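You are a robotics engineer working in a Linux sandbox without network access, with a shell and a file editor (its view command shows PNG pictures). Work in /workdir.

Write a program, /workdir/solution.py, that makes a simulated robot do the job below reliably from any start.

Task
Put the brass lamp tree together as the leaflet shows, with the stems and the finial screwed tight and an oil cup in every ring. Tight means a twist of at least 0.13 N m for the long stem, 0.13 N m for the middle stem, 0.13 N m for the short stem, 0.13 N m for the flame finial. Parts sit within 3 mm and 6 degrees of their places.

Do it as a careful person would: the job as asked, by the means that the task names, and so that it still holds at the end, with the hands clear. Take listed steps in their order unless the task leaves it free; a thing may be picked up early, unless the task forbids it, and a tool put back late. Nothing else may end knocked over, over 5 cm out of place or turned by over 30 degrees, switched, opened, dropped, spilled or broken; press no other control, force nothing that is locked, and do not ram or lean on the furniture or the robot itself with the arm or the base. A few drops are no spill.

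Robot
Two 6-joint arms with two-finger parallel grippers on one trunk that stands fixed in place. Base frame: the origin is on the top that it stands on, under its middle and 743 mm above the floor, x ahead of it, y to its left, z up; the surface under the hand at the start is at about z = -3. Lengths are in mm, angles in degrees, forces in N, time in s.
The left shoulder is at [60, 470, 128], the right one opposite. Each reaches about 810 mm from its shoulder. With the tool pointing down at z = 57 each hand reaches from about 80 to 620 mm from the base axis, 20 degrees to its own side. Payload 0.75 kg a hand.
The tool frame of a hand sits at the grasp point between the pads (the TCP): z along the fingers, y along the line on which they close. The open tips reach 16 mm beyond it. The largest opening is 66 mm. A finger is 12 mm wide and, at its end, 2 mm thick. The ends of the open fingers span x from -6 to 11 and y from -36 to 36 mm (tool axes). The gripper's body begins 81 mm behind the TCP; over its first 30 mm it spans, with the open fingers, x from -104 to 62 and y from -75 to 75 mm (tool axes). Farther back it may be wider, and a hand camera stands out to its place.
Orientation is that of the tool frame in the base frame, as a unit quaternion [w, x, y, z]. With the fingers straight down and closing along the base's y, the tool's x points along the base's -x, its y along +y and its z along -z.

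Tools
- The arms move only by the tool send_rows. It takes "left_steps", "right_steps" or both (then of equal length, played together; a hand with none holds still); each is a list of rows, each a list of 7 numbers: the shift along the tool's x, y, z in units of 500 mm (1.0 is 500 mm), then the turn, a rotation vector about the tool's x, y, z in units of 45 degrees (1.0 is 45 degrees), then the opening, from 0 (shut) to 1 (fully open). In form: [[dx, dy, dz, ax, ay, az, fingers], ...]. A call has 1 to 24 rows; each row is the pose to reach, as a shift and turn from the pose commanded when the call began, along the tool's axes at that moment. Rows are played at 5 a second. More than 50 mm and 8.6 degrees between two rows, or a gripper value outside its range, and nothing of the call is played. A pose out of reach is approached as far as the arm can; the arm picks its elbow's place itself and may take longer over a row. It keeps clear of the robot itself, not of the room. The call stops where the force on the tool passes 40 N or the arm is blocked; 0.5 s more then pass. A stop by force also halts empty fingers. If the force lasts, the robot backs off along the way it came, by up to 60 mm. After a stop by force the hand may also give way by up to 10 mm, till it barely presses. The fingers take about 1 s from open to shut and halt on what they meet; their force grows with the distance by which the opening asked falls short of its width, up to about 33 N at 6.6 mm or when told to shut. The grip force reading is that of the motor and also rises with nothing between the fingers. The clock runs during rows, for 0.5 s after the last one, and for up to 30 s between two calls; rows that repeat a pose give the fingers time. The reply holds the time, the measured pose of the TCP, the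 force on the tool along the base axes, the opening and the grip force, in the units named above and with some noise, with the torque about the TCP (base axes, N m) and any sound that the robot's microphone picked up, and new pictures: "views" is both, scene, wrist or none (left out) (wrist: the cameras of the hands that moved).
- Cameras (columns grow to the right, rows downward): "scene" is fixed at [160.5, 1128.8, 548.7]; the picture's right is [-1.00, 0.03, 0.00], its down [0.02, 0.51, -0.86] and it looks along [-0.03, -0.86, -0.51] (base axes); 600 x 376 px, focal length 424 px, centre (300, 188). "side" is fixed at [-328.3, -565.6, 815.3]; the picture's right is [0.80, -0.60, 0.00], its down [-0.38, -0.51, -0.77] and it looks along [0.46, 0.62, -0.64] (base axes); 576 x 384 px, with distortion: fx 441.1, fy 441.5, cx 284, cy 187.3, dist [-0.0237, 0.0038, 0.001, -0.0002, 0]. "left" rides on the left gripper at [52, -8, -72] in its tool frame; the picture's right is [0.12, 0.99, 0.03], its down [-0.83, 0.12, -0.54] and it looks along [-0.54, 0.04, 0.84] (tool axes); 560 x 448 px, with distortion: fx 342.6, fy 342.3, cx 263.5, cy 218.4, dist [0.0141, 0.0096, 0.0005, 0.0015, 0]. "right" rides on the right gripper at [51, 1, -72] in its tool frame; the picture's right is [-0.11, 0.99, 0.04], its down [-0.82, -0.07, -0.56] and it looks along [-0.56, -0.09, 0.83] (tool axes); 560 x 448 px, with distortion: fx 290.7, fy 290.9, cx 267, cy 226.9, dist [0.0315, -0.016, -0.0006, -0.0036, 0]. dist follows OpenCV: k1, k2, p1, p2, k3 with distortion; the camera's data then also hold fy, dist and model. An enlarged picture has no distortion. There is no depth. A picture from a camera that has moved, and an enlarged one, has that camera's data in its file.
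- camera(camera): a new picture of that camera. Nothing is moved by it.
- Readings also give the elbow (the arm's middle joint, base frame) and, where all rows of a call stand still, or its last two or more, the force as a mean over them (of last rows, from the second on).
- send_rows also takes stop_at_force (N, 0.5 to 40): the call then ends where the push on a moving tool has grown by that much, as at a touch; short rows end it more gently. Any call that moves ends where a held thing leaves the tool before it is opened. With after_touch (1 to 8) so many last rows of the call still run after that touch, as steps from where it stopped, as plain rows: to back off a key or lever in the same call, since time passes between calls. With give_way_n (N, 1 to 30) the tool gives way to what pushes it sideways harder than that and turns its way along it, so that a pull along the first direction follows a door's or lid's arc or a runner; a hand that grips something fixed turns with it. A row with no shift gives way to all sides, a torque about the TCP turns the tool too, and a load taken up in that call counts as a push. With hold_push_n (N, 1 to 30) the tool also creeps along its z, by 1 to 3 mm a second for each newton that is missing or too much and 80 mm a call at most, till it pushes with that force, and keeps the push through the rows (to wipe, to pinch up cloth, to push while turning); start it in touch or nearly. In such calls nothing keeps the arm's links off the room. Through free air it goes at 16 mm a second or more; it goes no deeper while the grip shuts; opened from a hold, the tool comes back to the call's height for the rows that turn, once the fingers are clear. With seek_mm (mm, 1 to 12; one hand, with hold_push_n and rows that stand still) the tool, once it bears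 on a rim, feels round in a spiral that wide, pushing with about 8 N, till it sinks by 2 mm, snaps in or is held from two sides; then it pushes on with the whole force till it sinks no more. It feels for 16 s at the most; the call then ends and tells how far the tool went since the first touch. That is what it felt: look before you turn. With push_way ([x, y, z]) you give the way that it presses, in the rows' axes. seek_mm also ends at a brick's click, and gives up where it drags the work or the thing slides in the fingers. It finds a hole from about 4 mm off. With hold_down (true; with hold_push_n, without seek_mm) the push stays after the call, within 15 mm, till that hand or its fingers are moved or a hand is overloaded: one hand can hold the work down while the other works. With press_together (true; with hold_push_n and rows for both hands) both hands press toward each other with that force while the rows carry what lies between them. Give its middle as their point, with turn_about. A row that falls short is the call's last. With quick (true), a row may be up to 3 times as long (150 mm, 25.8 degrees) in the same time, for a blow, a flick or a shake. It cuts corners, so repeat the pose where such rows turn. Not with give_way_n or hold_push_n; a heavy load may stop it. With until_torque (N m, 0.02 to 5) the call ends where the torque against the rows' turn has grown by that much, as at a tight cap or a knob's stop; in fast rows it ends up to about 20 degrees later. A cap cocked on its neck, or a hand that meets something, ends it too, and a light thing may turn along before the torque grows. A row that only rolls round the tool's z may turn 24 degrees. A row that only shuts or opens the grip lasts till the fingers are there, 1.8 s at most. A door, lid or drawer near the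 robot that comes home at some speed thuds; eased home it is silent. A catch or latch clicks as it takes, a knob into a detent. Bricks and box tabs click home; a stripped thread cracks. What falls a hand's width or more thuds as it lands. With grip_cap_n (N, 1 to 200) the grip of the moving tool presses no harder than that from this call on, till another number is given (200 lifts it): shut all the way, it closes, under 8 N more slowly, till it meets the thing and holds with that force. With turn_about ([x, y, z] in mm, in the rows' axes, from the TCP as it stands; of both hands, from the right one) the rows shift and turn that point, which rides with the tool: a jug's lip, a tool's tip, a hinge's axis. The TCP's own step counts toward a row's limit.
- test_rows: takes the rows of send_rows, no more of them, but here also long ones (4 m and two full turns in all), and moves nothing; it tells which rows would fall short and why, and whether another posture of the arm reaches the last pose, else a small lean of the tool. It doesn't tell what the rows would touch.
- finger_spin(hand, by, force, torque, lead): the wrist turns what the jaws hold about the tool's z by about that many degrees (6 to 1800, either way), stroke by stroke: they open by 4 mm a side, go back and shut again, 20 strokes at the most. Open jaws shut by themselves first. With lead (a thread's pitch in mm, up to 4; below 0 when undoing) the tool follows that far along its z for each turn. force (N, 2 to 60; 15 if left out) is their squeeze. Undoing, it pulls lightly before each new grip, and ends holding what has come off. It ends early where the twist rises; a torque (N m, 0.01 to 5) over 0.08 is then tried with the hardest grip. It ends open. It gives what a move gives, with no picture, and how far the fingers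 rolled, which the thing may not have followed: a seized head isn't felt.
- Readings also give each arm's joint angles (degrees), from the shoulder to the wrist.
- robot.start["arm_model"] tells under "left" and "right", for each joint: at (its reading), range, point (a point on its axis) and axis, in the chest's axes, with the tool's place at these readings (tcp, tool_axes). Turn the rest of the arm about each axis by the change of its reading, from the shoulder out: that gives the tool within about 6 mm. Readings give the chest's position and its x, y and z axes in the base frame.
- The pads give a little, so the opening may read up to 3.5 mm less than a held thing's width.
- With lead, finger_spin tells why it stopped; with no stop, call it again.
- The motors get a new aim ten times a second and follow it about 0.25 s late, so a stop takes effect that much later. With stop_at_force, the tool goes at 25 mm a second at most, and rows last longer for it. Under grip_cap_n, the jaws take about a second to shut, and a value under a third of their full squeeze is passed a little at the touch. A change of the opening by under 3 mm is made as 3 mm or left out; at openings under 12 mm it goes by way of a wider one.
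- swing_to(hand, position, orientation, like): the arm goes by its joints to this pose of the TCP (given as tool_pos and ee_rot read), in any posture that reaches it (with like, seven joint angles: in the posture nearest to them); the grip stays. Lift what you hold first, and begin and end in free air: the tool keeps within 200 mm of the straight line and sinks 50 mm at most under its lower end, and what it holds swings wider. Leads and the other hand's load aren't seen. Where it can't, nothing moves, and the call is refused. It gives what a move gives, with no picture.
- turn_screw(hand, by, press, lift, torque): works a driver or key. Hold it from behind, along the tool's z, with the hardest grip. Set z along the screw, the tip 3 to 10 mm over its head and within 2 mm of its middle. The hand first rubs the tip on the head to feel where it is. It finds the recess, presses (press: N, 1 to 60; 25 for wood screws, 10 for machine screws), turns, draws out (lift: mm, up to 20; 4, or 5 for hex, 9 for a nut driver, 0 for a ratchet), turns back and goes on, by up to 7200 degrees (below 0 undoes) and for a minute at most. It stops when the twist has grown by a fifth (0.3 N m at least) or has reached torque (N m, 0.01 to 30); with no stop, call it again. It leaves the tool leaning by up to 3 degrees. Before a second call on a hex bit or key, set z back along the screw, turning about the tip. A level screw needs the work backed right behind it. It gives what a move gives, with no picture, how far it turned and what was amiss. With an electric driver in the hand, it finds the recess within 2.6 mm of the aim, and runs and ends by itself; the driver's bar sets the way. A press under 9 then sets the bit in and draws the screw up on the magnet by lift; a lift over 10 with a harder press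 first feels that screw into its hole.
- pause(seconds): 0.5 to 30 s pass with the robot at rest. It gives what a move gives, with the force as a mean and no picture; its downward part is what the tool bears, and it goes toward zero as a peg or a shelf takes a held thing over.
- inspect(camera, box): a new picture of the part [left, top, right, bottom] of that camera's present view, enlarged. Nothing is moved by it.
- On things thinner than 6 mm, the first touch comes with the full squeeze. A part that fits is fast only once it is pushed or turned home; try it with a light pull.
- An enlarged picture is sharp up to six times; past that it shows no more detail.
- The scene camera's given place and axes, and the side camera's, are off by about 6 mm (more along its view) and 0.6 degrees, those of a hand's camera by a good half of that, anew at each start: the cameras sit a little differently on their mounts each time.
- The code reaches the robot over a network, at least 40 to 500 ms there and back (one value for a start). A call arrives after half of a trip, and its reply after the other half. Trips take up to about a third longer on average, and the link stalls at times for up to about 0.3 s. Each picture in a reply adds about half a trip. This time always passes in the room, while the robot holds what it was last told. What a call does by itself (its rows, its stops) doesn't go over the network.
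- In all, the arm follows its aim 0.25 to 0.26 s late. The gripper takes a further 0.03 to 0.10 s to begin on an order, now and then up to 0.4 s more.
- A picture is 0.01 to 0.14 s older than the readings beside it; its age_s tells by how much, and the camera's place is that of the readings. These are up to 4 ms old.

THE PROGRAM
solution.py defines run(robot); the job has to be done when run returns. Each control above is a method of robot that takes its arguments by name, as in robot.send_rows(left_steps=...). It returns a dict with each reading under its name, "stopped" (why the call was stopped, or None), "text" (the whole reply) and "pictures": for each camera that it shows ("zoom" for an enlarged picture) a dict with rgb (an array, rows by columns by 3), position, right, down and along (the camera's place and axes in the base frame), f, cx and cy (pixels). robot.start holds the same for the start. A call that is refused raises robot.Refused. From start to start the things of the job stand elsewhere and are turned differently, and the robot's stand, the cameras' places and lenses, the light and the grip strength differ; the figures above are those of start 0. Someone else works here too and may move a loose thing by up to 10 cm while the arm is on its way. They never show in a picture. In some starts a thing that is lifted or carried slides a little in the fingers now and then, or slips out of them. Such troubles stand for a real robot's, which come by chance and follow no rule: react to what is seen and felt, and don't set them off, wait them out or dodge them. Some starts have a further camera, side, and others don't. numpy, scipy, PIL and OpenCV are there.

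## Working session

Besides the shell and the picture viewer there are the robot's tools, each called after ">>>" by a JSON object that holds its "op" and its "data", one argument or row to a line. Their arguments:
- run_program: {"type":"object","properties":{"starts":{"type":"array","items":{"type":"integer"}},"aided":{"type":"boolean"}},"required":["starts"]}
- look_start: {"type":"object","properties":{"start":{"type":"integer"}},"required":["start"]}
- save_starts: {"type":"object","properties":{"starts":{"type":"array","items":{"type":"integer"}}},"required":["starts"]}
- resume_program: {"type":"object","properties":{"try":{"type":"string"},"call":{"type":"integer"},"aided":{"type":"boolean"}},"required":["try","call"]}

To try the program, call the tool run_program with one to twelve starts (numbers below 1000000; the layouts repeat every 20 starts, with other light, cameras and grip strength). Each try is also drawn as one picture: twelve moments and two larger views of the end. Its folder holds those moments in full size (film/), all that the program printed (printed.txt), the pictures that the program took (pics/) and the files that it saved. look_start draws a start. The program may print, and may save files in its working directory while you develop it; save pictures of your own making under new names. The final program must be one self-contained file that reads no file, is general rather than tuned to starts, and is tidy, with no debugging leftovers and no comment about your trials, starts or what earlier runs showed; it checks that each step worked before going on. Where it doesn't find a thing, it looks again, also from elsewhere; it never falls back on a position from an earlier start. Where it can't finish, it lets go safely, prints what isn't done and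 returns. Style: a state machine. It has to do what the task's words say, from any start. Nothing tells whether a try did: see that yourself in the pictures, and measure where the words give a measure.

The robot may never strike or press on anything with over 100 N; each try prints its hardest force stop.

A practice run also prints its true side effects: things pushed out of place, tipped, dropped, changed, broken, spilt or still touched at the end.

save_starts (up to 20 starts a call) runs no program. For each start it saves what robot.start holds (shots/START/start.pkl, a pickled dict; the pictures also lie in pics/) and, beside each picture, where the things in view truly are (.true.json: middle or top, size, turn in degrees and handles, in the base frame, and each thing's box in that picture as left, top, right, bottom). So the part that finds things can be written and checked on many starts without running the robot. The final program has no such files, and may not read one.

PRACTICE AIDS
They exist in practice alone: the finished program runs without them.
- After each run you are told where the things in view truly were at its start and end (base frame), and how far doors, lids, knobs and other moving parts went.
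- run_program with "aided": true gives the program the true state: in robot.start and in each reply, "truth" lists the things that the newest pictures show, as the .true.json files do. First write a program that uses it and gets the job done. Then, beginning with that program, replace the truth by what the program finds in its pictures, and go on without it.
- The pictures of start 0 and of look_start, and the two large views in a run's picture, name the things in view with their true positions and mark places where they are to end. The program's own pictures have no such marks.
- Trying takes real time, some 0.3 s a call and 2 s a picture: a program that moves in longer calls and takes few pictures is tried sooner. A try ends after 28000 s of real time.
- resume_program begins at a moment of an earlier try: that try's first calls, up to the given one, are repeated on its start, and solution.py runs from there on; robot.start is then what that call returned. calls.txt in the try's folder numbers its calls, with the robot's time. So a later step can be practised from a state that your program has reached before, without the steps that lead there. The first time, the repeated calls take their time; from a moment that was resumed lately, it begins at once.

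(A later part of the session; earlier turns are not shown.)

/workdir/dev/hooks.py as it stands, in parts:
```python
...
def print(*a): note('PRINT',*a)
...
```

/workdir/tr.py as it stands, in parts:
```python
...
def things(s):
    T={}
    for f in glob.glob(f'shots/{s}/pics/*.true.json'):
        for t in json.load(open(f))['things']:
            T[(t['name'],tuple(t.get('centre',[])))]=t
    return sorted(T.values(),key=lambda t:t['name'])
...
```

```bash
cd /workdir && cat src/g_plan.py dev/hooks.py; cat build.sh res.sh sum.sh dev/off.py
```

```text
# --------------------------------------------------------------------------------------
# Choosing poses and ways for one arm
# --------------------------------------------------------------------------------------

DOWN = np.diag([-1.0, 1.0, -1.0])
BACK_OFF = pose([0, 0, -50])
NO_LOAD = np.zeros((0, 4))

STOP_COST, TOO_COSTLY = 20, 200

Choice = collections.namedtuple("Choice", "cost frame")
NO_CHOICE = Choice(np.inf, None)
# The grasp is the tool's pose in the part's frame; a final move ends on the lamp.
Move = collections.namedtuple("Move", "cost arm thing grip grasp target final", defaults=[None] * 6)
NO_MOVE = Move(TOO_COSTLY)


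def cheapest(choices):
    return min(choices, key=lambda choice: choice.cost, default=NO_CHOICE)


def spun(frame, step):
    """The frame at every step of a turn about the upright through its origin."""
    return [nudged(frame, np.array([0, 0, 0, 0, 0, angle])) for angle in range(0, 360, step)]


class Planner:
    def __init__(self, world, arm, obstacles=None):
        self.world, self.arm = world, arm
        self.obstacles = world.obstacles(arm) if obstacles is None else obstacles
        self.load_balls = world.load_balls(arm.load)

    def gap(self, q):
        return clearance(self.arm.balls(q, self.arm.opening, self.load_balls), self.obstacles)

    def route(self, goal):
        """Joint angles to pass through on a clear way from where the arm is to the goal."""
        arm = self.arm
        nodes = [arm.q, goal]
        for q in (arm.q, goal):
            nodes += [arm.solve(shifted(arm.tool(q), rise * UP)) for rise in (45, 110)]
        for waist, radius, height in itertools.product((arm.q[0], goal[0], (arm.q[0] + goal[0]) / 2),
                                                       (190, 300, 410), (130, 220, 320)):
            via = arm.solve(pose(arm.shoulder * [1, 1, 0] + direction(waist) * radius + height * UP, rz(waist) @ DOWN))
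            if via is not None:
                nodes += [np.append(via[:5], q[5]) for q in (arm.q, goal)]
        nodes = np.array([node for node in nodes if node is not None])
        gaps = np.array([self.gap(node) for node in nodes])
        reach = np.array([8, 7, 6, 3.5, 3.5, 2])
        costs = norm((nodes[:, None] - nodes) * reach, axis=2) + 40
        wanted = np.append(np.minimum(gaps[:2] - 2, 20), np.full(len(nodes) - 2, 20))
        costs += 100 * np.add.outer(*[np.maximum(wanted - gaps, 0)] * 2)
        checked = set()
        while True:
            before = dijkstra(costs, indices=1, return_predecessors=True)[1]
            way = [0]
            while way[-1] != 1:
                way.append(before[way[-1]])
            fresh = set(zip(way, way[1:])) - checked
            if not fresh:
                return nodes[way[1:]]
            for a, b in fresh:
                length = norm((nodes[a] - nodes[b]) * reach)
                short = max(min(20, wanted[a] + 0.2 * length * share, wanted[b] + 0.2 * length * (1 - share))
                            - self.gap(nodes[a] + share * (nodes[b] - nodes[a]))
                            for share in np.linspace(0, 1, 3 + int(length / 30))[1:-1])
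                costs[a, b] = costs[b, a] = costs[a, b] + 150 * max(short, 0)
            checked |= fresh

    def strain(self, q):
        """How awkward a posture is: a straight elbow, a straight wrist, a long way to go."""
        return max(0, 60 - q[2]) * 0.5 + max(0, 30 - q[4]) * 0.7 + 0.02 * np.abs(q - self.arm.q).sum()

    def viewpoint(self, point, distance, side):
        """A tool pose from which the camera sees the point beyond the fingertips, from about this side."""
        eye = self.arm.eye()
        sight = eye[:3, :3] @ unit([0, -0.32, 1])
        wanted, choices = rz(side) @ ry(12) @ UP, []
        for yaw, lean in itertools.product(range(0, 360, 30), (-25, -10, 5, 20, 35)):
            turn = rz(yaw) @ ry(lean) @ turn_onto(DOWN @ sight, -UP) @ DOWN
            tool = pose(point - turn @ (sight * distance + eye[:3, 3]), turn)
            q = self.arm.solve(tool)
            if q is not None and self.gap(q) > 5:
                choices.append(Choice(angle_between(-turn @ sight, wanted) + self.strain(q) - self.gap(q) / 4, tool))
        return cheapest(choices)

    def station(self, tool, opening):
        """The cost of gripping or letting go in this pose, with room to back off and to lift."""
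        postures = []
        for each in (shifted(tool, 45 * UP), tool @ BACK_OFF, tool):
            postures.append(self.arm.solve(each))
            if postures[-1] is None:
                return np.inf
        gap = min(clearance(self.arm.balls(q, opening, NO_LOAD)[2:], self.obstacles) for q in postures)
        outwards = tool[:3, 3] - [*self.world.site, tool[2, 3]]
        over_ring = 30 < norm(outwards) < 110 and tool[2, 3] > 100     # from outside, the camera sees the cross
        return (max(self.strain(q) for q in postures) + 0.3 * max(0, 8 - gap) ** 2
                + 0.1 * over_ring * angle_between(outwards, tool[:3, 0]))

    def grasps(self, thing, grip):
        """Tool poses that take the thing, in groups that leave it lying alike in the hand."""
        middle = apply(self.world.frame_of(thing), grip.height * self.world.scale * UP)
        groups = [[0], [180]] if thing.tilt % 180 else [range(45, 360, 90 if thing.part.rings else 20)]
        for lean, yaws in itertools.product(sorted(range(-grip.lean, grip.lean + 1, 5 if thing.tilt else 10), key=abs), groups):
            leaning = ry(lean) @ DOWN
            lowest = self.world.table + 1.5 + 4.8 * abs(leaning[2, 2]) + 5 * abs(leaning[2, 0])
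            pad = np.append(middle[:2], max(middle[2], lowest))
            yield [pose(pad, rz(thing.place[2] + yaw) @ leaning) @ pose(-grip.pad) for yaw in yaws]

    def move(self, thing, grip, targets, limit=TOO_COSTLY):
        """The cheapest way to take the thing to one of the targets, which are choices of its frame."""
        best, back = NO_MOVE._replace(cost=limit), inverse(self.world.frame_of(thing))
        for tools in self.grasps(thing, grip):
            lean = angle_between((targets[0].frame @ back @ tools[0])[:3, 2], -UP)
            extra = 0.3 * abs(lean - angle_between((targets[0].frame @ back)[:3, 2], UP) / 2)
            if lean > 65 or extra + targets[0].cost + 8 > best.cost:
                continue
            take = cheapest(Choice(extra + self.station(tool, grip.width + 16), back @ tool) for tool in tools)
            for target in targets:
                if take.cost + target.cost + 4 < best.cost:
                    cost = take.cost + target.cost + self.station(target.frame @ take.frame, grip.width + 16)
                    best = cheapest([best, Move(cost, self.arm, thing, grip, take.frame, target.frame)])
        return best


def free_spots(world, thing, arms, count):
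    """Places on the bare table with room round them that these arms reach, the best first."""
    spots = GROUND[cv2.dilate(world.heights, np.ones((3, 3))) == 0]
    taken = world.obstacles(None, thing)
    taken = np.vstack([taken[(taken[:, 4] > world.table) & (taken[:, 3] < 100)], world.finished_lamp()])
    room = (norm(spots[:, None] - taken[:, :2], axis=2) - taken[:, 2]).min(axis=1)
    costs = norm(spots - thing.place[:2], axis=1) / 20 - np.minimum(room, thing.part.radius + 60)
    for arm in arms:
        costs += 0.4 * np.maximum(np.abs(norm(spots - arm.shoulder[:2], axis=1) - 400) - 110, 0)
    costs[room < 30] = np.inf
    for _ in range(count):
        if costs.min() < np.inf:
            yield spots[costs.argmin()]
            costs[norm(spots - spots[costs.argmin()], axis=1) < 45] = np.inf


def in_the_way(world, foot, site):
    """The things that the foot would push if it slid to the site."""
    track = np.array([(*xy, FOOT.radius * world.scale, -50, 50) for xy in np.linspace(foot.place[:2], site, 5)])
    return [thing for thing in world.things if thing is not foot and norm(thing.place[:2] - site) < 250
            and clearance(world.load_balls(Load(thing.part, world.frame_of(thing))), track[1:]) < 12]


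def best_site(world, foot):
    """The place near the foot where an arm can screw on the finial with the least to be cleared away."""
    arm = world.nearest_arm(foot.place)
    top = world.table + world.scale * sum(part.seat for part in KIT if part not in CUPS) + 35
    inwards, sites = heading(arm.shoulder[:2] - foot.place[:2]), []
    for turn in range(-40, 41, 10):
        for distance in range(0, 200, 10):
            site = foot.place[:2] + distance * direction(inwards + turn)[:2]
            if arm.solve(pose([*site, top], DOWN)) is not None:
                sites.append((distance + 40 * len(in_the_way(world, foot, site)), *site))
                break
    return np.array(min(sites)[1:])


class Errand:
    """Finds how to get a thing to a target: at once, or by way of stops on the table."""

    def __init__(self, world, thing):
        self.world, self.thing = world, thing
        self.obstacles = world.obstacles(None, thing)
        self.planners = [Planner(world, arm, self.obstacles) for arm in world.arms]
        self.nearest, self.builder = world.nearest_arm(thing.place), world.nearest_arm(world.site)

    def move(self, thing, targets, grip=None):
        best = NO_MOVE
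        for planner in sorted(self.planners, key=lambda each: norm(each.arm.shoulder[:2] - thing.place[:2])):
            if targets:
                best = cheapest([best, planner.move(thing, grip or GRIPS[thing.part], targets, best.cost)])
        return best

    def stops(self, stand_ins, onward):
        """Frames to put the thing down in, each with the cost of going on from there."""
        world, choices = self.world, []
        beside = self.obstacles[self.obstacles[:, 4] > world.table]
        for stand_in in stand_ins:
            frame = world.frame_of(stand_in)
            if clearance(world.load_balls(Load(stand_in.part, frame)), beside) > 8:
                cost = STOP_COST + onward(stand_in)
                step = 360 if stand_in.tilt else 90 if stand_in.part.rings else 20
                choices += [Choice(cost, each) for each in spun(frame, step)]
        return sorted(choices, key=lambda choice: choice.cost)

    def uprights(self):
        part = self.thing.part
        return [Thing(part, 0, [*spot, yaw])
                for spot in free_spots(self.world, self.thing, [self.nearest, self.builder], 12)
                for yaw in range(0, 90, 15 if part.rings else 90)]

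    def turned_round(self):
        part, tilt = self.thing.part, self.thing.tilt
        return [Thing(part, tilt, [*spot, heading(self.nearest.shoulder[:2] - spot) + yaw])
                for spot in free_spots(self.world, self.thing, [self.nearest], 4) for yaw in (-50, 0, 50)]

    def towards(self, targets):
        """The first move on the way to one of these places on the lamp."""
        thing, grip = self.thing, SCREWED.get(self.thing.part)
        best = NO_MOVE if grip and thing.tilt else self.move(thing, targets, grip)._replace(final=True)
        if best.cost > STOP_COST + 20:
            stands = self.stops(self.uprights(), lambda it: self.move(it, targets, grip).cost)
            best = cheapest([best, self.move(thing, stands)])
            if stands and best.cost > stands[0].cost + STOP_COST + 20:
                lies = self.stops(self.turned_round(), lambda it: self.move(it, stands).cost)
                best = cheapest([best, self.move(thing, lies)])
        return best

    def aside(self):
        """A move that gets the thing out of the lamp's way."""
        return self.move(self.thing, self.stops(self.uprights(), lambda it: 0)
                         + self.stops(self.turned_round(), lambda it: STOP_COST))

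    def will_be_shut_in(self):
        """Whether the finished lamp would make the thing hard to take."""
        thing, grip = self.thing, GRIPS[self.thing.part]
        here = [Choice(0, self.world.frame_of(thing))]
        now, later = (min(Planner(self.world, arm, obstacles).move(thing, grip, here).cost for arm in self.world.arms)
                      for obstacles in (self.obstacles, np.vstack([self.obstacles, self.world.finished_lamp()])))
        return later > now + STOP_COST


import pickle, time, traceback, builtins
np.set_printoptions(precision=1,suppress=True,linewidth=200)
_LOG=[]; _N=[0]; _CLOCK=[0]; _REC=[]
def note(*a):
    line=f'[{_N[0]} t{_CLOCK[0]:.0f}] '+' '.join(f'{x:.2f}' if isinstance(x,float) else str(x) for x in a)
    with open('dev.txt','a') as f: f.write(line+'\n')
class Spy:
    def __init__(s,robot): s.r=robot; s.start=robot.start; s.Refused=robot.Refused
    def __getattr__(s,n):
        def f(**k):
            _N[0]+=1
            try: r=getattr(s.r,n)(**k)
            except s.Refused as e: note('REFUSED',n,e); raise
            _CLOCK[0]=r.get('clock',_CLOCK[0]); s.last=r
            extra=[l for l in r['text'].split('\n') if l.strip() and not re.match(r'(clock|left_|right_|chest|(left|right) joints allow|[\d.]+ times)',l)]
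            if n not in('camera','inspect') and (r['stopped'] or len(extra)>1 or (extra and not re.fullmatch(r'.{0,12}rows?.{0,22}',extra[0]))): note('TEXT',n,' | '.join(extra)[:420])
            return r
        return f
def overlay(view,part,frame,text=''):
    im=np.ascontiguousarray(view.image[...,::-1]).astype(np.uint8).copy()
    im[view.hidden]=im[view.hidden]*0.75+np.array([50,0,0])
    P,uv,n,o=contour(view,part,frame,120)
    if len(P):
        r,off,st=view.edges(uv,n,o==0,2); ok=np.isin(np.arange(len(uv)),r[abs(off)<1.3])
        for p,g in zip(uv,ok): cv2.circle(im,tuple(np.rint(p*8).astype(int)),11,(255,120,0) if g else (0,0,255),-1,cv2.LINE_AA,3)
    cv2.putText(im,text,(5,im.shape[0]-10),0,0.8,(255,255,255),2)
    return im
def hook(cls,name):
    def deco(g):
        f=getattr(cls,name); setattr(cls,name,lambda *a,**k:g(f,*a,**k))
    return deco
@hook(World,'identify')
def _(f,s,view,camera,mask):
    r=f(s,view,camera,mask)
    if r[1]:
        cv2.imwrite(f'i{_N[0]:04d}.jpg',overlay(view,r[1].part,r[2].frame,f'{_N[0]} {r[1].part.name} {r[0]:.2f}')); note('identify',r[1].part.name,r[1].tilt,r[1].place,float(r[0]),r[2].quality)
    return r
@hook(World,'match')
def _(f,s,arm,part,frame,distance,*a,**k):
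    view,m=f(s,arm,part,frame,distance,*a,**k)
    cv2.imwrite(f'm{_N[0]:04d}.jpg',overlay(view,part,m.frame,f'{_N[0]} {part.name} {m.quality:.2f}'))
    note('match',arm.side,part.name,m.quality,'at',frame[:3,3],'off',mismatch(part,frame,arm.camera(view)@stretched(m.frame,s.scale)))
    _REC.append((_N[0],part.name,s.to_camera(arm.camera(view),frame),m.frame,m.quality,distance,np.packbits(view.hidden)))
    return view,m
@hook(Arm,'follow')
def _(f,s,path,*a,**k):
    goal=s.tool(path[-1]); r=f(s,path,*a,**k); L=s.robot.last
    note('  move',s.side[0],len(path),goal[:3,3],'err',s.here()[:3,3]-goal[:3,3],'dq',np.array2string(s.q-path[-1],precision=2),'F',L[s.side+'_contact_force'],'w',s.width)
    return r
def pack(w):
    def th(t): return (t.part.name,t.tilt,t.place.tolist())
    T=list(dict.fromkeys(w.things+[s.thing for s in w.sightings]))
    return dict(n=_N[0],arms=[(a.errors.tolist(),a.mount.tolist(),a.way.tolist(),float(a.opening),a.load and (a.load.part.name,a.load.frame.tolist())) for a in w.arms],table=float(w.table),scale=float(w.scale),T=[th(t) for t in T],things=len(w.things),
      sightings=[(w.arms.index(s.linkage),s.q.tolist(),T.index(s.thing),s.frame.tolist(),s.information.tolist()) for s in w.sightings],lamp=[(l.part.name,l.frame.tolist()) for l in w.lamp],heights=w.heights.astype(int).tolist(),site=None if w.site is None else list(map(float,w.site)))
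def checkpoint(w,tag):
    open(f'ck_{_N[0]:04d}.txt','w').write(repr(pack(w))); note('CHECKPOINT',tag)
def unpack(robot,d):
    BY={p.name:p for p in KIT}; robot.start=dict(robot.pause(seconds=0.5)); robot.start['pictures']={h:robot.camera(camera=h)['pictures'][h] for h in ('left','right')}; _N[0]+=d['n']
    w=World(robot)
    for a,(e,m,way,o,l) in zip(w.arms,d['arms']): a.errors[:]=e; a.mount=np.array(m); a.mount_quality=1; a.way=np.array(way); a.opening=o; a.load=l and Load(BY[l[0]],np.array(l[1]))
    w.table,w.scale=d['table'],d['scale']; T=[Thing(BY[n],t,p) for n,t,p in d['T']]; w.things=T[:d['things']]
    w.sightings=[Sighting(w.arms[a],np.array(q),w.arms[a].loads(np.array(q)),T[t],np.array(f),np.array(i)) for a,q,t,f,i in d['sightings']]
    w.lamp=[Load(BY[n],np.array(f)) for n,f in d['lamp']]; w.heights=np.array(d['heights'],float)
    w.site=np.array(d.get('site') or [270,110.])
    return w
def draw_map(w,name):
    im=cv2.resize((255-w.heights*(GROUND[...,0]>-999)).astype(np.uint8),None,fx=10,fy=10,interpolation=cv2.INTER_NEAREST); im=cv2.cvtColor(im,cv2.COLOR_GRAY2BGR)
    for x,y,r,lo,hi in posts(w.brass()): cv2.circle(im,(int((y+910)/2),int((x+130)/2)),int(r/2),(0,140,220),1)
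    for p in w.doubts: cv2.circle(im,(int((p[1]+910)/2),int((p[0]+130)/2)),2,(0,0,255),-1)
    cv2.imwrite(name,im[::-1,::-1])
@hook(Hand,'check_load')
def _(f,s):
    old=s.arm.load.frame; f(s); l=s.arm.load; note('  in hand',apply(l.frame,GRIPS[l.part][0]*s.world.scale*UP),'axis',l.frame[:3,2]*57.3,'w',s.arm.width)
    d=mismatch(l.part,old,l.frame)
    if norm(d[:3])>3 or norm(d[3:])>4: note('SLID',l.part.name,d)
@hook(Hand,'clasp')
def _(f,s,m):
    w=s.world; note('PICK',s.arm.side,m.thing.part.name,m.thing.tilt,m.thing.place,'cost',float(m.cost),'leans %.0f %.0f'%tuple(angle_between((x@m.grasp)[:3,2],-UP) for x in (w.frame_of(m.thing),m.target)),'to',m.target[:3,3],'FINAL' if m.final else ''); return f(s,m)
@hook(Hand,'line_up')
def _(f,s,*a):
    s.arm.T=f(s,*a); s.arm.rise=a[1]; return s.arm.T
@hook(Arm,'press')
def _(f,s,p,*a):
    g=lambda:(apply(s.here(),p)-s.T[:3,3]); b=g(); f(s,p,*a); note('PRESS',s.load.part.name,'rise %.1f'%s.rise,b,'->',g(),'F',s.robot.last[s.side+'_contact_force'])
@hook(Arm,'roll')
def _(f,s,angle,*a,**k):
    r=f(s,angle,*a,**k)
    if k: note('  roll',r,'q',s.q[4:],'T',s.robot.last[s.side+'_wrist_torque'],s.width)
    return r
for _n in ('survey','search','choose_site','clear_way','recover','finish','screw','check'):
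    @hook(Job,_n)
    def _(f,s,_n=_n):
        note('STATE',_n); r=f(s)
        if _n=='choose_site':
            w=s.world; checkpoint(w,'site'); draw_map(w,'map.png'); note('SITE',w.site,'table',float(w.table),'scale',float(w.scale*100),*[a.errors[:6] for a in w.arms])
        if _n=='check': checkpoint(s.world,'ON %d %s'%(len(s.world.lamp),s.world.lamp[-1].part.name))
        return r
def print(*a): note('PRINT',*a)
def main(robot): Job(robot).run()
def run(robot):
    t=time.time()
    try: main(Spy(robot))
    except Exception: note('CRASH',traceback.format_exc()[-900:])
    finally: pickle.dump(_REC,open('matches.pkl','wb')); note('END real',time.time()-t,'cpu',time.process_time())
#!/bin/sh
# usage: build.sh [dev files...]   (no args: the final program)
cd /workdir; cat src/[a-z]_*.py "$@" > solution.py; python3 -c "import solution"
#!/bin/sh
# usage: res.sh run call dev-files...
cd /workdir; r=$1; c=$2; shift; shift; (printf 'STATE='; cat runs/$r/ck_$(printf %04d $c).txt; echo) > dev/state.py; ./build.sh dev/hooks.py dev/state.py "$@"
#!/bin/sh
# usage: sum.sh NNN [max lines per start]
for d in /workdir/runs/$1_start*; do echo "== $(basename $d): $(grep 'CHECKPOINT' $d/dev.txt | tail -1 | cut -d' ' -f4-) $(grep 'END real' $d/dev.txt)"; grep -E "PRINT|SLID|CRASH|Error|REFUSED" $d/dev.txt | cut -c1-150 | head -${2:-6}; done
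import sys,pickle,os,glob,re
sys.path.insert(0,'/workdir')
from solution import *
import solution as S
S.note=lambda *a:None
class Fake:
    def __init__(s,n): s.start=pickle.load(open(f'/workdir/shots/{n%20}/start.pkl','rb')); s.s0=s.start
    def pause(s,**k): return s.s0
    def camera(s,camera): return s.s0
def load(run,call=None):
    n=int(run.split('start')[1]); f=f'/workdir/runs/{run}/ck_{call:04d}.txt' if call else sorted(glob.glob(f'/workdir/runs/{run}/ck_*.txt'))[0]
    w=unpack(Fake(n),eval(open(f).read()))
    for a in w.arms: a.q=a.aim=a.solve(pose([230,a.shoulder[1]*1.1,290],DOWN))
    return w
```

```bash
cd /workdir && grep -vE "  move|match |identify|in hand|STATE check" runs/021_start3/dev.txt | cut -c1-170 | head -150
```

```text
[0 t0] STATE survey
[106 t116] STATE search
[106 t116] STATE choose_site
[115 t144] CHECKPOINT site
[115 t144] SITE [300.6 -85.9] table 0.03 scale 87.68 [-0.1 -0.3  0.3  0.8 -0.3  0.6] [-0.2 -0.1  0.1  1.5 -1.1 -0.5]
[115 t144] STATE clear_way
[117 t148] PICK right drip dish 0 [292.1  59.6  57.6] cost 11.16 leans 10 10 to [300.6 -85.9  31. ] FINAL
[137 t180] PRESS drip dish rise 38.4 [ 0.2  0.4 37.3] -> [ 0.9  0.  30.2] F [-1.0, -2.0, 2.2]
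[142 t189] CHECKPOINT ON 2 drip dish
[142 t189] PICK right collar 0 [ 309.  -343.9   81.5] cost 4.71 leans 0 0 to [300.6 -85.9  44. ] FINAL
[157 t213] PRESS collar rise 25.4 [ 0.5  0.  26.2] -> [ 0.2 -0.9 15. ] F [-3.8, -6.2, 0.2]
[162 t221] CHECKPOINT ON 3 collar
[162 t221] PICK right long stem 93.70 [ 401.3 -357.4  109.5] cost 29.56 leans 45 49 to [ 440.  -340.    -0.4] 
[177 t248] PICK right long stem 0 [ 439.5 -339.9  100.2] cost 6.01 leans 0 0 to [301.  -85.4  57.2] FINAL
[201 t291] PRESS long stem rise 12.4 [-0.2  0.2 11.5] -> [ 0.1 -1.1  3.5] F [-1.6, -1.8, -0.5]
[201 t291] STATE screw
[203 t297]   roll True q [ 80.2 159.1] T [-0.08, 0.08, 0.16] 25.40
[214 t319]   roll True q [ 79.1 159.7] T [0.21, 0.25, 0.12] 25.40
[227 t341]   roll True q [ 79.1 159.5] T [0.14, -0.13, 0.18] 25.40
[238 t362]   roll True q [ 78.6 159.4] T [0.01, 0.37, 0.14] 25.40
[248 t381]   roll True q [ 78.5 159.6] T [-0.04, 0.06, 0.15] 25.40
[257 t396] TEXT send_rows stopped in row 4 (right hand): the torque grew by the amount asked; the commanded pose is now the measured one
[257 t396]   roll False q [  78.4 -117.9] T [-0.29, 0.0, -0.36] 25.40
[263 t449] TEXT finger_spin fingers rolled: 33.0 | strokes: 2 | stopped: the twist at the wrist rose to the torque asked for
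[267 t453] CHECKPOINT ON 4 long stem
[267 t453] PICK right middle stem 94.70 [388.5   8.3 -58.7] cost 188.22 leans 30 65 to [ 20. 120.  -1.] 
[284 t490] PICK right large cup 0 [ 436.1 -136.6  -77.4] cost 26.63 leans 0 0 to [120.  -40.   -0.9] 
[309 t539] PICK left large cross 0 [331.4 245.6  36.8] cost 27.78 leans 20 20 to [300.6 -85.8 117.5] FINAL
[330 t574] PRESS large cross rise 21.9 [ 0.1  0.6 20.7] -> [-0.2  0.6 13.4] F [-7.1, 15.5, -5.5]
[335 t581] CHECKPOINT ON 5 large cross
[336 t587] PICK right large cup 0 [ 301.  -247.1   76.4] cost 7.32 leans 0 0 to [ 263.  -151.   118.7] FINAL
[352 t613] PRESS large cup rise 11.0 [ 0.4 -0.1 10.7] -> [ 0.3 -0.3 -2.6] F [-2.5, -3.7, 0.0]
[356 t619] CHECKPOINT ON 6 large cup
[356 t619] PICK right large cup 0 [119.6 -38.9   0.3] cost 11.18 leans 10 10 to [337.7 -24.3 119.9] FINAL
[373 t650] PRESS large cup rise 11.0 [ 0.4  0.  10.1] -> [ 0.4 -0.2 -1. ] F [-2.9, -5.7, -0.4]
[377 t656] CHECKPOINT ON 7 large cup
[377 t656] PICK right large cup 0 [184.5  81.6   8.2] cost 10.68 leans 10 10 to [ 365.5 -122.6  119.6] FINAL
[393 t686] PRESS large cup rise 11.0 [-0.2  0.4  9.8] -> [-1.5 -1.3 -1.8] F [-6.3, -6.5, -2.0]
[397 t692] CHECKPOINT ON 8 large cup
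[398 t697] PICK left large cup 0 [383.5  87.1 -25.7] cost 18.62 leans 20 20 to [237.7 -51.2 120.1] FINAL
[414 t724] PRESS large cup rise 11.0 [ 0.4  0.  10.7] -> [0.4 1.2 0.5] F [-2.0, 5.9, 2.3]
[418 t730] CHECKPOINT ON 9 large cup
[418 t730] PICK left middle stem 0 [ 19.2 119.5 159.7] cost 33.10 leans 0 0 to [120.  -40.   -0.9] 
[437 t767] PICK right middle stem 0 [119.3 -39.5  60. ] cost 7.99 leans 0 0 to [300.1 -85.7 125.3] FINAL
[452 t794] PRESS middle stem rise 18.6 [ 0.   0.  18.1] -> [-1.1  0.6  8.3] F [-2.4, -2.6, -0.7]
[452 t794] STATE screw
[454 t800]   roll True q [ 92.6 159.1] T [0.1, -0.05, 0.12] 23.00
[463 t818]   roll True q [ 90.2 159.6] T [0.14, 0.09, 0.17] 23.00
[473 t836]   roll True q [ 88.7 159.1] T [0.03, 0.06, 0.14] 23.40
[482 t854]   roll True q [ 89.3 158.9] T [0.02, -0.16, 0.15] 23.00
[490 t869]   roll True q [ 88.5 159.5] T [-0.13, 0.21, 0.12] 23.00
[501 t889]   roll True q [ 89.5 159.4] T [-0.19, 0.29, 0.13] 23.00
[511 t906] TEXT send_rows stopped in row 6 (right hand): the torque grew by the amount asked; the commanded pose is now the measured one
[511 t906]   roll False q [ 88.5 -96.6] T [-0.15, -0.03, -0.4] 23.00
[517 t921] TEXT finger_spin fingers rolled: 150.0 | strokes: 2
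[526 t934] TEXT send_rows stopped in row 3 (right hand): the torque grew by the amount asked; the commanded pose is now the measured one
[526 t934]   roll False q [  88.9 -153. ] T [0.05, -0.16, -0.53] 23.80
[533 t957] TEXT finger_spin fingers rolled: 34.0 | strokes: 2 | stopped: the twist at the wrist rose to the torque asked for
[537 t963] CHECKPOINT ON 10 middle stem
[537 t963] PICK right small cross 0 [ 104.4 -172.1  -28.3] cost 6.04 leans 0 0 to [301.6 -86.9 173.7] FINAL
[561 t1002] PRESS small cross rise 21.9 [-0.3  0.7 21.8] -> [ 0.8  0.2 13. ] F [-3.0, -3.6, 2.0]
[566 t1011] CHECKPOINT ON 11 small cross
[566 t1011] PICK right small cup 0 [ 372.7 -402.   -26.7] cost 6.36 leans 0 0 to [256.  -97.5 176.3] FINAL
[581 t1038] PRESS small cup rise 11.0 [-0.4 -0.2 11.1] -> [-0.6 -0.7 -0.8] F [-3.4, -6.3, 1.6]
[585 t1044] CHECKPOINT ON 12 small cup
[585 t1044] PICK right small cup 0 [ 203.2 -297.3   33.7] cost 13.57 leans 10 10 to [347.1 -76.3 176.6] FINAL
[606 t1082] PRESS small cup rise 11.0 [ 0.8  0.5 11.5] -> [ 0.6 -0.2 -0. ] F [-2.2, -5.1, 0.1]
[610 t1088] CHECKPOINT ON 13 small cup
[610 t1088] PICK right small cup 0 [ 434.7 -237.5   86.8] cost 5.35 leans 0 0 to [ 313.3 -131.7  176.5] FINAL
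[632 t1123] PRESS small cup rise 11.0 [0.5 0.2 9.9] -> [ 1.8  0.4 -0.3] F [-0.8, -2.5, 1.5]
[636 t1130] CHECKPOINT ON 14 small cup
[636 t1130] PICK right small cup 0 [ 299.1 -414.1   62.1] cost 13.85 leans 10 10 to [291.3 -42.6 177.2] FINAL
[656 t1164] PRESS small cup rise 11.0 [ 0.2  0.5 10. ] -> [-0.9  0.3 -1.2] F [-1.9, -4.0, 0.6]
[660 t1171] CHECKPOINT ON 15 small cup
[660 t1171] PICK right short stem 96.80 [ 208.4 -544.7   92.2] cost 68.73 leans 45 52 to [ 420.  -480.    -0.7] 
[662 t1180] TEXT send_rows right hand out of reach, approached as far as the arm can: row 13 (row 13: the arm would meet the robot's body; short by 5.0 mm and 2.0 degrees
[664 t1181] TEXT send_rows right hand out of reach, approached as far as the arm can: row 2 (row 2: the arm would meet the robot's body; short by 7.0 mm and 1.0 degrees)
[665 t1183] TEXT send_rows right hand out of reach, approached as far as the arm can: row 6 (row 6: the arm would meet the robot's body; short by 4.0 mm and 1.0 degrees)
[666 t1184] TEXT send_rows right hand out of reach, approached as far as the arm can: row 2 (row 2: the arm would meet the robot's body; short by 5.0 mm and 1.0 degrees)
[667 t1185] TEXT send_rows right hand out of reach, approached as far as the arm can: row 2 (row 2: the arm would meet the robot's body; short by 6.0 mm and 1.0 degrees)
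[668 t1186] TEXT send_rows right hand out of reach, approached as far as the arm can: row 2 (row 2: the arm would meet the robot's body; short by 6.0 mm and 1.0 degrees)
[669 t1187] TEXT send_rows right hand out of reach, approached as far as the arm can: row 2 (row 2: the arm would meet the robot's body; short by 4.0 mm and 1.0 degrees)
[670 t1188] TEXT send_rows right hand out of reach, approached as far as the arm can: row 2 (row 2: the arm would meet the robot's body; short by 6.0 mm and 1.0 degrees)
[671 t1189] TEXT send_rows right hand out of reach, approached as far as the arm can: row 2 (row 2: the arm would meet the robot's body; short by 5.0 mm and 1.0 degrees)
[672 t1190] TEXT send_rows right hand out of reach, approached as far as the arm can: row 2 (row 2: the arm would meet the robot's body; short by 7.0 mm and 1.0 degrees)
[673 t1191] TEXT send_rows right hand out of reach, approached as far as the arm can: row 2 (row 2: the arm would meet the robot's body; short by 5.0 mm and 1.0 degrees)
[674 t1192] TEXT send_rows right hand out of reach, approached as far as the arm can: row 2 (row 2: the arm would meet the robot's body; short by 5.0 mm and 1.0 degrees)
[675 t1193] TEXT send_rows right hand out of reach, approached as far as the arm can: row 2 (row 2: the arm would meet the robot's body; short by 4.0 mm and 1.0 degrees)
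[676 t1194] TEXT send_rows right hand out of reach, approached as far as the arm can: row 2 (row 2: the arm would meet the robot's body; short by 5.0 mm and 1.0 degrees)
[677 t1194] TEXT send_rows right hand out of reach, approached as far as the arm can: row 2 (row 2: the arm would meet the robot's body; short by 6.0 mm and 1.0 degrees)
[678 t1196] TEXT send_rows right hand out of reach, approached as far as the arm can: row 2 (row 2: the arm would meet the robot's body; short by 5.0 mm and 1.0 degrees)
[679 t1196] TEXT send_rows right hand out of reach, approached as far as the arm can: row 2 (row 2: the arm would meet the robot's body; short by 6.0 mm and 1.0 degrees)
[680 t1198] TEXT send_rows right hand out of reach, approached as far as the arm can: row 2 (row 2: the arm would meet the robot's body; short by 4.0 mm and 1.0 degrees)
[681 t1199] TEXT send_rows right hand out of reach, approached as far as the arm can: row 2 (row 2: the arm would meet the robot's body; short by 6.0 mm and 1.0 degrees)
[682 t1200] PRINT Trouble: the fingers missed the short stem
[682 t1200] STATE recover
[685 t1207] STATE search
[702 t1236] PICK right short stem 96.80 [ 208.4 -545.4   92.1] cost 71.27 leans 45 52 to [ 360.  -540.    -0.5] 
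[703 t1241] TEXT send_rows right hand out of reach, approached as far as the arm can: row 9 (row 9: the arm would meet the robot's body; short by 14.0 mm and 6.0 degrees)
[705 t1242] TEXT send_rows right hand out of reach, approached as far as the arm can: row 2 (row 2: the arm would meet the robot's body; short by 7.0 mm and 1.0 degrees)
[706 t1244] TEXT send_rows right hand out of reach, approached as far as the arm can: row 5 (row 5: the arm would meet the robot's body; short by 6.0 mm and 1.0 degrees)
[707 t1245] TEXT send_rows right hand out of reach, approached as far as the arm can: row 3 (row 3: the arm would meet the robot's body; short by 7.0 mm and 1.0 degrees)
[708 t1246] TEXT send_rows right hand out of reach, approached as far as the arm can: row 2 (row 2: the arm would meet the robot's body; short by 6.0 mm and 1.0 degrees)
[709 t1247] TEXT send_rows right hand out of reach, approached as far as the arm can: row 2 (row 2: the arm would meet the robot's body; short by 5.0 mm and 1.0 degrees)
[710 t1248] TEXT send_rows right hand out of reach, approached as far as the arm can: row 2 (row 2: the arm would meet the robot's body; short by 5.0 mm and 1.0 degrees)
[711 t1249] TEXT send_rows right hand out of reach, approached as far as the arm can: row 2 (row 2: the arm would meet the robot's body; short by 5.0 mm and 1.0 degrees)
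[712 t1250] TEXT send_rows right hand out of reach, approached as far as the arm can: row 2 (row 2: the arm would meet the robot's body; short by 5.0 mm and 1.0 degrees)
[713 t1251] TEXT send_rows right hand out of reach, approached as far as the arm can: row 2 (row 2: the arm would meet the robot's body; short by 7.0 mm and 1.0 degrees)
[714 t1252] TEXT send_rows right hand out of reach, approached as far as the arm can: row 3 (row 3: the arm would meet the robot's body; short by 7.0 mm and 1.0 degrees)
[715 t1253] TEXT send_rows right hand out of reach, approached as far as the arm can: row 2 (row 2: the arm would meet the robot's body; short by 3.0 mm and 0.0 degrees)
[716 t1254] TEXT send_rows right hand out of reach, approached as far as the arm can: row 2 (row 2: the arm would meet the robot's body; short by 5.0 mm and 1.0 degrees)
[717 t1255] TEXT send_rows right hand out of reach, approached as far as the arm can: row 2 (row 2: the arm would meet the robot's body; short by 6.0 mm and 1.0 degrees)
[718 t1256] TEXT send_rows right hand out of reach, approached as far as the arm can: row 2 (row 2: the arm would meet the robot's body; short by 6.0 mm and 1.0 degrees)
[719 t1257] TEXT send_rows right hand out of reach, approached as far as the arm can: row 2 (row 2: the arm would meet the robot's body; short by 6.0 mm and 1.0 degrees)
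[720 t1258] TEXT send_rows right hand out of reach, approached as far as the arm can: row 2 (row 2: the arm would meet the robot's body; short by 6.0 mm and 1.0 degrees)
[721 t1259] TEXT send_rows right hand out of reach, approached as far as the arm can: row 2 (row 2: the arm would meet the robot's body; short by 5.0 mm and 1.0 degrees)
[722 t1260] TEXT send_rows right hand out of reach, approached as far as the arm can: row 3 (row 3: the arm would meet the robot's body; short by 9.0 mm and 1.0 degrees)
[723 t1261] PRINT Trouble: the fingers missed the short stem
[723 t1261] STATE recover
[726 t1268] STATE search
[731 t1271] PICK right short stem 96.80 [ 208.3 -545.6   92.2] cost 71.88 leans 45 52 to [ 360.  -540.    -0.5] 
[732 t1287] TEXT send_rows right hand out of reach, approached as far as the arm can: row 13 (row 13: the arm would meet the robot's body; short by 9.0 mm and 6.0 degrees
[734 t1288] TEXT send_rows right hand out of reach, approached as far as the arm can: row 2 (row 2: the arm would meet the robot's body; short by 7.0 mm and 2.0 degrees)
[735 t1290] TEXT send_rows right hand out of reach, approached as far as the arm can: row 7 (row 7: the arm would meet the robot's body; short by 4.0 mm and 1.0 degrees)
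[736 t1292] TEXT send_rows right hand out of reach, approached as far as the arm can: row 2 (row 2: the arm would meet the robot's body; short by 4.0 mm and 1.0 degrees)
[737 t1293] TEXT send_rows right hand out of reach, approached as far as the arm can: row 3 (row 3: the arm would meet the robot's body; short by 8.0 mm and 2.0 degrees)
[738 t1294] TEXT send_rows right hand out of reach, approached as far as the arm can: row 2 (row 2: the arm would meet the robot's body; short by 6.0 mm and 1.0 degrees)
[739 t1295] TEXT send_rows right hand out of reach, approached as far as the arm can: row 2 (row 2: the arm would meet the robot's body; short by 7.0 mm and 1.0 degrees)
[740 t1296] TEXT send_rows right hand out of reach, approached as far as the arm can: row 2 (row 2: the arm would meet the robot's body; short by 6.0 mm and 1.0 degrees)
[741 t1296] TEXT send_rows right hand out of reach, approached as far as the arm can: row 2 (row 2: the arm would meet the robot's body; short by 6.0 mm and 1.0 degrees)
[742 t1298] TEXT send_rows right hand out of reach, approached as far as the arm can: row 2 (row 2: the arm would meet the robot's body; short by 6.0 mm and 1.0 degrees)
[743 t1298] TEXT send_rows right hand out of reach, approached as far as the arm can: row 2 (row 2: the arm would meet the robot's body; short by 5.0 mm and 1.0 degrees)
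[744 t1300] TEXT send_rows right hand out of reach, approached as far as the arm can: row 2 (row 2: the arm would meet the robot's body; short by 6.0 mm and 1.0 degrees)
[745 t1300] TEXT send_rows right hand out of reach, approached as far as the arm can: row 2 (row 2: the arm would meet the robot's body; short by 6.0 mm and 1.0 degrees)
[746 t1301] TEXT send_rows right hand out of reach, approached as far as the arm can: row 2 (row 2: the arm would meet the robot's body; short by 5.0 mm and 1.0 degrees)
[747 t1303] TEXT send_rows right hand out of reach, approached as far as the arm can: row 2 (row 2: the arm would meet the robot's body; short by 7.0 mm and 1.0 degrees)
[748 t1304] TEXT send_rows right hand out of reach, approached as far as the arm can: row 2 (row 2: the arm would meet the robot's body; short by 5.0 mm and 1.0 degrees)
[749 t1304] TEXT send_rows right hand out of reach, approached as far as the arm can: row 2 (row 2: the arm would meet the robot's body; short by 6.0 mm and 1.0 degrees)
[750 t1306] TEXT send_rows right hand out of reach, approached as far as the arm can: row 2 (row 2: the arm would meet the robot's body; short by 5.0 mm and 1.0 degrees)
[751 t1306] TEXT send_rows right hand out of reach, approached as far as the arm can: row 2 (row 2: the arm would meet the robot's body; short by 5.0 mm and 1.0 degrees)
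[752 t1308] PRINT Trouble: the fingers missed the short stem
[752 t1308] STATE recover
[755 t1315] STATE search
[848 t1431] PICK right short stem 96.80 [ 208.6 -545.7   92. ] cost 71.62 leans 45 52 to [ 400.  -660.    -0.2] 
[850 t1451] TEXT send_rows right hand out of reach, approached as far as the arm can: row 17 (row 17: the arm would meet the robot's body; short by 5.0 mm and 4.0 degrees
[852 t1453] TEXT send_rows right hand out of reach, approached as far as the arm can: row 2 (row 2: the arm would meet the robot's body; short by 5.0 mm and 2.0 degrees)
[853 t1454] TEXT send_rows right hand out of reach, approached as far as the arm can: row 4 (row 4: the arm would meet the robot's body; short by 8.0 mm and 4.0 degrees)
[854 t1455] TEXT send_rows right hand out of reach, approached as far as the arm can: row 2 (row 2: the arm would meet the robot's body; short by 6.0 mm and 2.0 degrees)
[855 t1456] TEXT send_rows right hand out of reach, approached as far as the arm can: row 2 (row 2: the arm would meet the robot's body; short by 6.0 mm and 2.0 degrees)
[856 t1457] TEXT send_rows right hand out of reach, approached as far as the arm can: row 2 (row 2: the arm would meet the robot's body; short by 6.0 mm and 2.0 degrees)
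```

```bash
cd /workdir && grep -c "robot's body" runs/0*/dev.txt | grep -v ":0"; grep -h "out of reach" runs/0*/dev.txt | sed 's/.*(row [0-9]*: //' | cut -d';' -f1 | sort | uniq -c; sed -n '/^\[660 /,/^\[666 /p' runs/021_start3/dev.txt | cut -c1-260; grep -E "small cross|large cross" runs/021_start3/dev.txt | grep match | cut -c1-150
```

```text
runs/021_start0/dev.txt:5
runs/021_start3/dev.txt:152
      1 joint 6 at its end (1 is at the shoulder)
    157 the arm would meet the robot's body
[660 t1171] match right small cup 0.93 at [289.2 -42.1 176.8] off [-0.8  0.4  0.4  0.6  0.9 -0. ]
[660 t1171] CHECKPOINT ON 15 small cup
[660 t1171] PICK right short stem 96.80 [ 208.4 -544.7   92.2] cost 68.73 leans 45 52 to [ 420.  -480.    -0.7] 
[662 t1180] TEXT send_rows right hand out of reach, approached as far as the arm can: row 13 (row 13: the arm would meet the robot's body; short by 5.0 mm and 2.0 degrees)
[662 t1180]   move r 2 [ 205.9 -479.5   52.7] err [16.3 22.7  9.6] dq [ 0.99  1.16 -5.36  1.56  2.15  7.89] F [7.0, 7.5, -1.1] w 65.50
[663 t1180] match right short stem 0.80 at [ 208.4 -544.7   14.4] off [ 0.5 -0.9 -0.2 -0.2 -0.   0. ]
[664 t1181] TEXT send_rows right hand out of reach, approached as far as the arm can: row 2 (row 2: the arm would meet the robot's body; short by 7.0 mm and 1.0 degrees)
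[664 t1181]   move r 5 [ 207.3 -504.2   28.6] err [12.8 45.2 33. ] dq [ 6.94 -2.59 -9.16  7.59 10.57  5.38] F [4.0, 6.1, -3.3] w 39.40
[665 t1183] TEXT send_rows right hand out of reach, approached as far as the arm can: row 6 (row 6: the arm would meet the robot's body; short by 4.0 mm and 1.0 degrees)
[665 t1183]   move r 4 [ 207.3 -504.2   28.6] err [ 8.2 28.2 19.7] dq [ 4.49 -2.59 -5.22  5.15  6.14  2.67] F [1.1, 3.3, 4.1] w 39.40
[666 t1184] TEXT send_rows right hand out of reach, approached as far as the arm can: row 2 (row 2: the arm would meet the robot's body; short by 5.0 mm and 1.0 degrees)
[311 t542] match left large cross 0.95 at [331.4 245.6  -0.8] off [-0.5 -0.  -0.4 -0.   0.1 -0. ]
[317 t552] match left large cross 0.82 at [330.  246.6  40.7] off [-1.6  0.4 -0.3 -0.3  0.  -0.2]
[319 t556] match left large cross 0.81 at [299.1 -85.7 157.8] off [-0.2 -0.4 -0.2  0.2  0.4  0.1]
[335 t581] match left large cross 0.91 at [300.  -87.  115.8] off [ 0.3 -0.4  0.4  0.   0.1 -0.3]
[349 t605] match right large cross 0.88 at [300.  -87.  115.8] off [ 0.3 -1.3  1.4  0.2  0.7 -0.2]
[370 t642] match right large cross 0.86 at [300.5 -88.2 117. ] off [ 1.1  2.5  0.2  1.7 -0.7  0.4]
[389 t677] match right large cross 0.94 at [301.3 -85.9 116.7] off [ 0.8 -1.9  0.7 -0.1 -0.   0. ]
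[411 t717] match left large cross 0.85 at [302.  -87.8 117.2] off [-2.4  2.2 -1.2  0.5  1.  -1.7]
[448 t786] match right large cross 0.92 at [300.1 -85.7 116.1] off [ 1.5 -1.  -0.5  3.7 -0.8 -1.5]
[539 t966] match right small cross 0.84 at [ 104.4 -172.1   -0.9] off [ 0.3 -0.2  0.9  0.1  0.3  0. ]
[547 t978] match right small cross 0.82 at [ 104.1 -175.1   42.9] off [ 0.5 -1.2 -0.3 -0.1  0.  -0.1]
[550 t986] match right small cross 0.79 at [300.5 -86.  217. ] off [ 0.   0.2  0.  -0.2 -0.6  0.1]
[566 t1011] match right small cross 0.85 at [301.3 -87.2 173.4] off [0.9 0.4 0.2 0.1 0.4 0.1]
[578 t1030] match right small cross 0.89 at [301.3 -87.2 173.4] off [ 0.2  0.4  1.1 -0.3  0.7  0.1]
[596 t1065] match right small cross 0.90 at [301.8 -86.7 173.7] off [ 0.6  0.2 -0.1 -0.1 -0.3  0.6]
[622 t1106] match right small cross 0.90 at [302.4 -86.6 173.6] off [ 0.1 -1.4  1.3 -0.7  1.   0.3]
[646 t1147] match right small cross 0.74 at [302.5 -87.6 174.3] off [-0.6  1.3  0.1  1.1  1.   2.1]
```

```bash
cd /workdir && ls runs/021_start3 | grep -v -E "^(m|i)[0-9]|ck_"; ls runs/021_start3/film; head -5 runs/021_start3/calls.txt
```

```text
calls.txt
dev.txt
film
film.png
map.png
matches.pkl
pics
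printed.txt
solution.py
00_0s.png
01_50s.png
02_94s.png
03_180s.png
04_284s.png
05_475s.png
06_686s.png
07_847s.png
08_1044s.png
09_1359s.png
10_1676s.png
11_2031s.png
1 2.0 s send_rows
2 3.6 s send_rows
3 5.4 s send_rows
4 9.0 s send_rows
5 12.6 s send_rows
```

```bash
cd /workdir && cat tr.py | head -20; python3 -c "
import tr
for s in (3,5):
  for t in tr.things(s):
    if 'cross' in str(t): print(s,t)
" | cut -c1-250; grep -E "PICK.*cross" runs/021_start5/dev.txt | cut -c1-150
```

```text
import json,glob,sys
def things(s):
    T={}
    for f in glob.glob(f'shots/{s}/pics/*.true.json'):
        for t in json.load(open(f))['things']:
            T[(t['name'],tuple(t.get('centre',[])))]=t
    return sorted(T.values(),key=lambda t:t['name'])
if __name__=='__main__':
    for s in sys.argv[1:]:
        print('---',s)
        for t in things(s): print({k:v for k,v in t.items() if k!='box'})
3 {'name': 'large lamp cross', 'centre': [331.0, 244.0, 4.0], 'size': [175.0, 175.0, 9.0], 'yaw': -53.0, 'tilt': 0, 'foot_top_z': [-1.0, 8.0], 'box': [-7, -5, 80, 125]}
3 {'name': 'small lamp cross', 'centre': [102.0, -174.0, 4.0], 'size': [115.0, 115.0, 9.0], 'yaw': 151.0, 'tilt': 0, 'foot_top_z': [-1.0, 8.0]}
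5 {'name': 'large lamp cross', 'centre': [297.0, 447.0, 4.0], 'size': [199.0, 199.0, 11.0], 'yaw': -12.0, 'tilt': 0, 'foot_top_z': [-2.0, 9.0], 'box': [313, -4, 479, 182]}
5 {'name': 'small lamp cross', 'centre': [163.0, -77.0, 4.0], 'size': [131.0, 131.0, 11.0], 'yaw': -96.0, 'tilt': 0, 'foot_top_z': [-2.0, 9.0]}
[256 t468] PICK left large cross 0 [288.6 452.3 -11.3] cost 6.17 leans 0 0 to [269.1 109.4 129.4] FINAL
[500 t994] PICK left small cross 0 [161.4 -72.1  -5.4] cost 10.08 leans 10 10 to [268.7 107.6 196.6] FINAL
[502 t1001] PICK left small cross 0 [161.4 -72.1  -5.4] cost 8.73 leans 0 0 to [268.7 107.6 196.6] FINAL
[508 t1010] PICK left small cross 0 [160.8 -73.1  -5.3] cost 8.79 leans 0 0 to [268.7 107.6 196.6] FINAL
```

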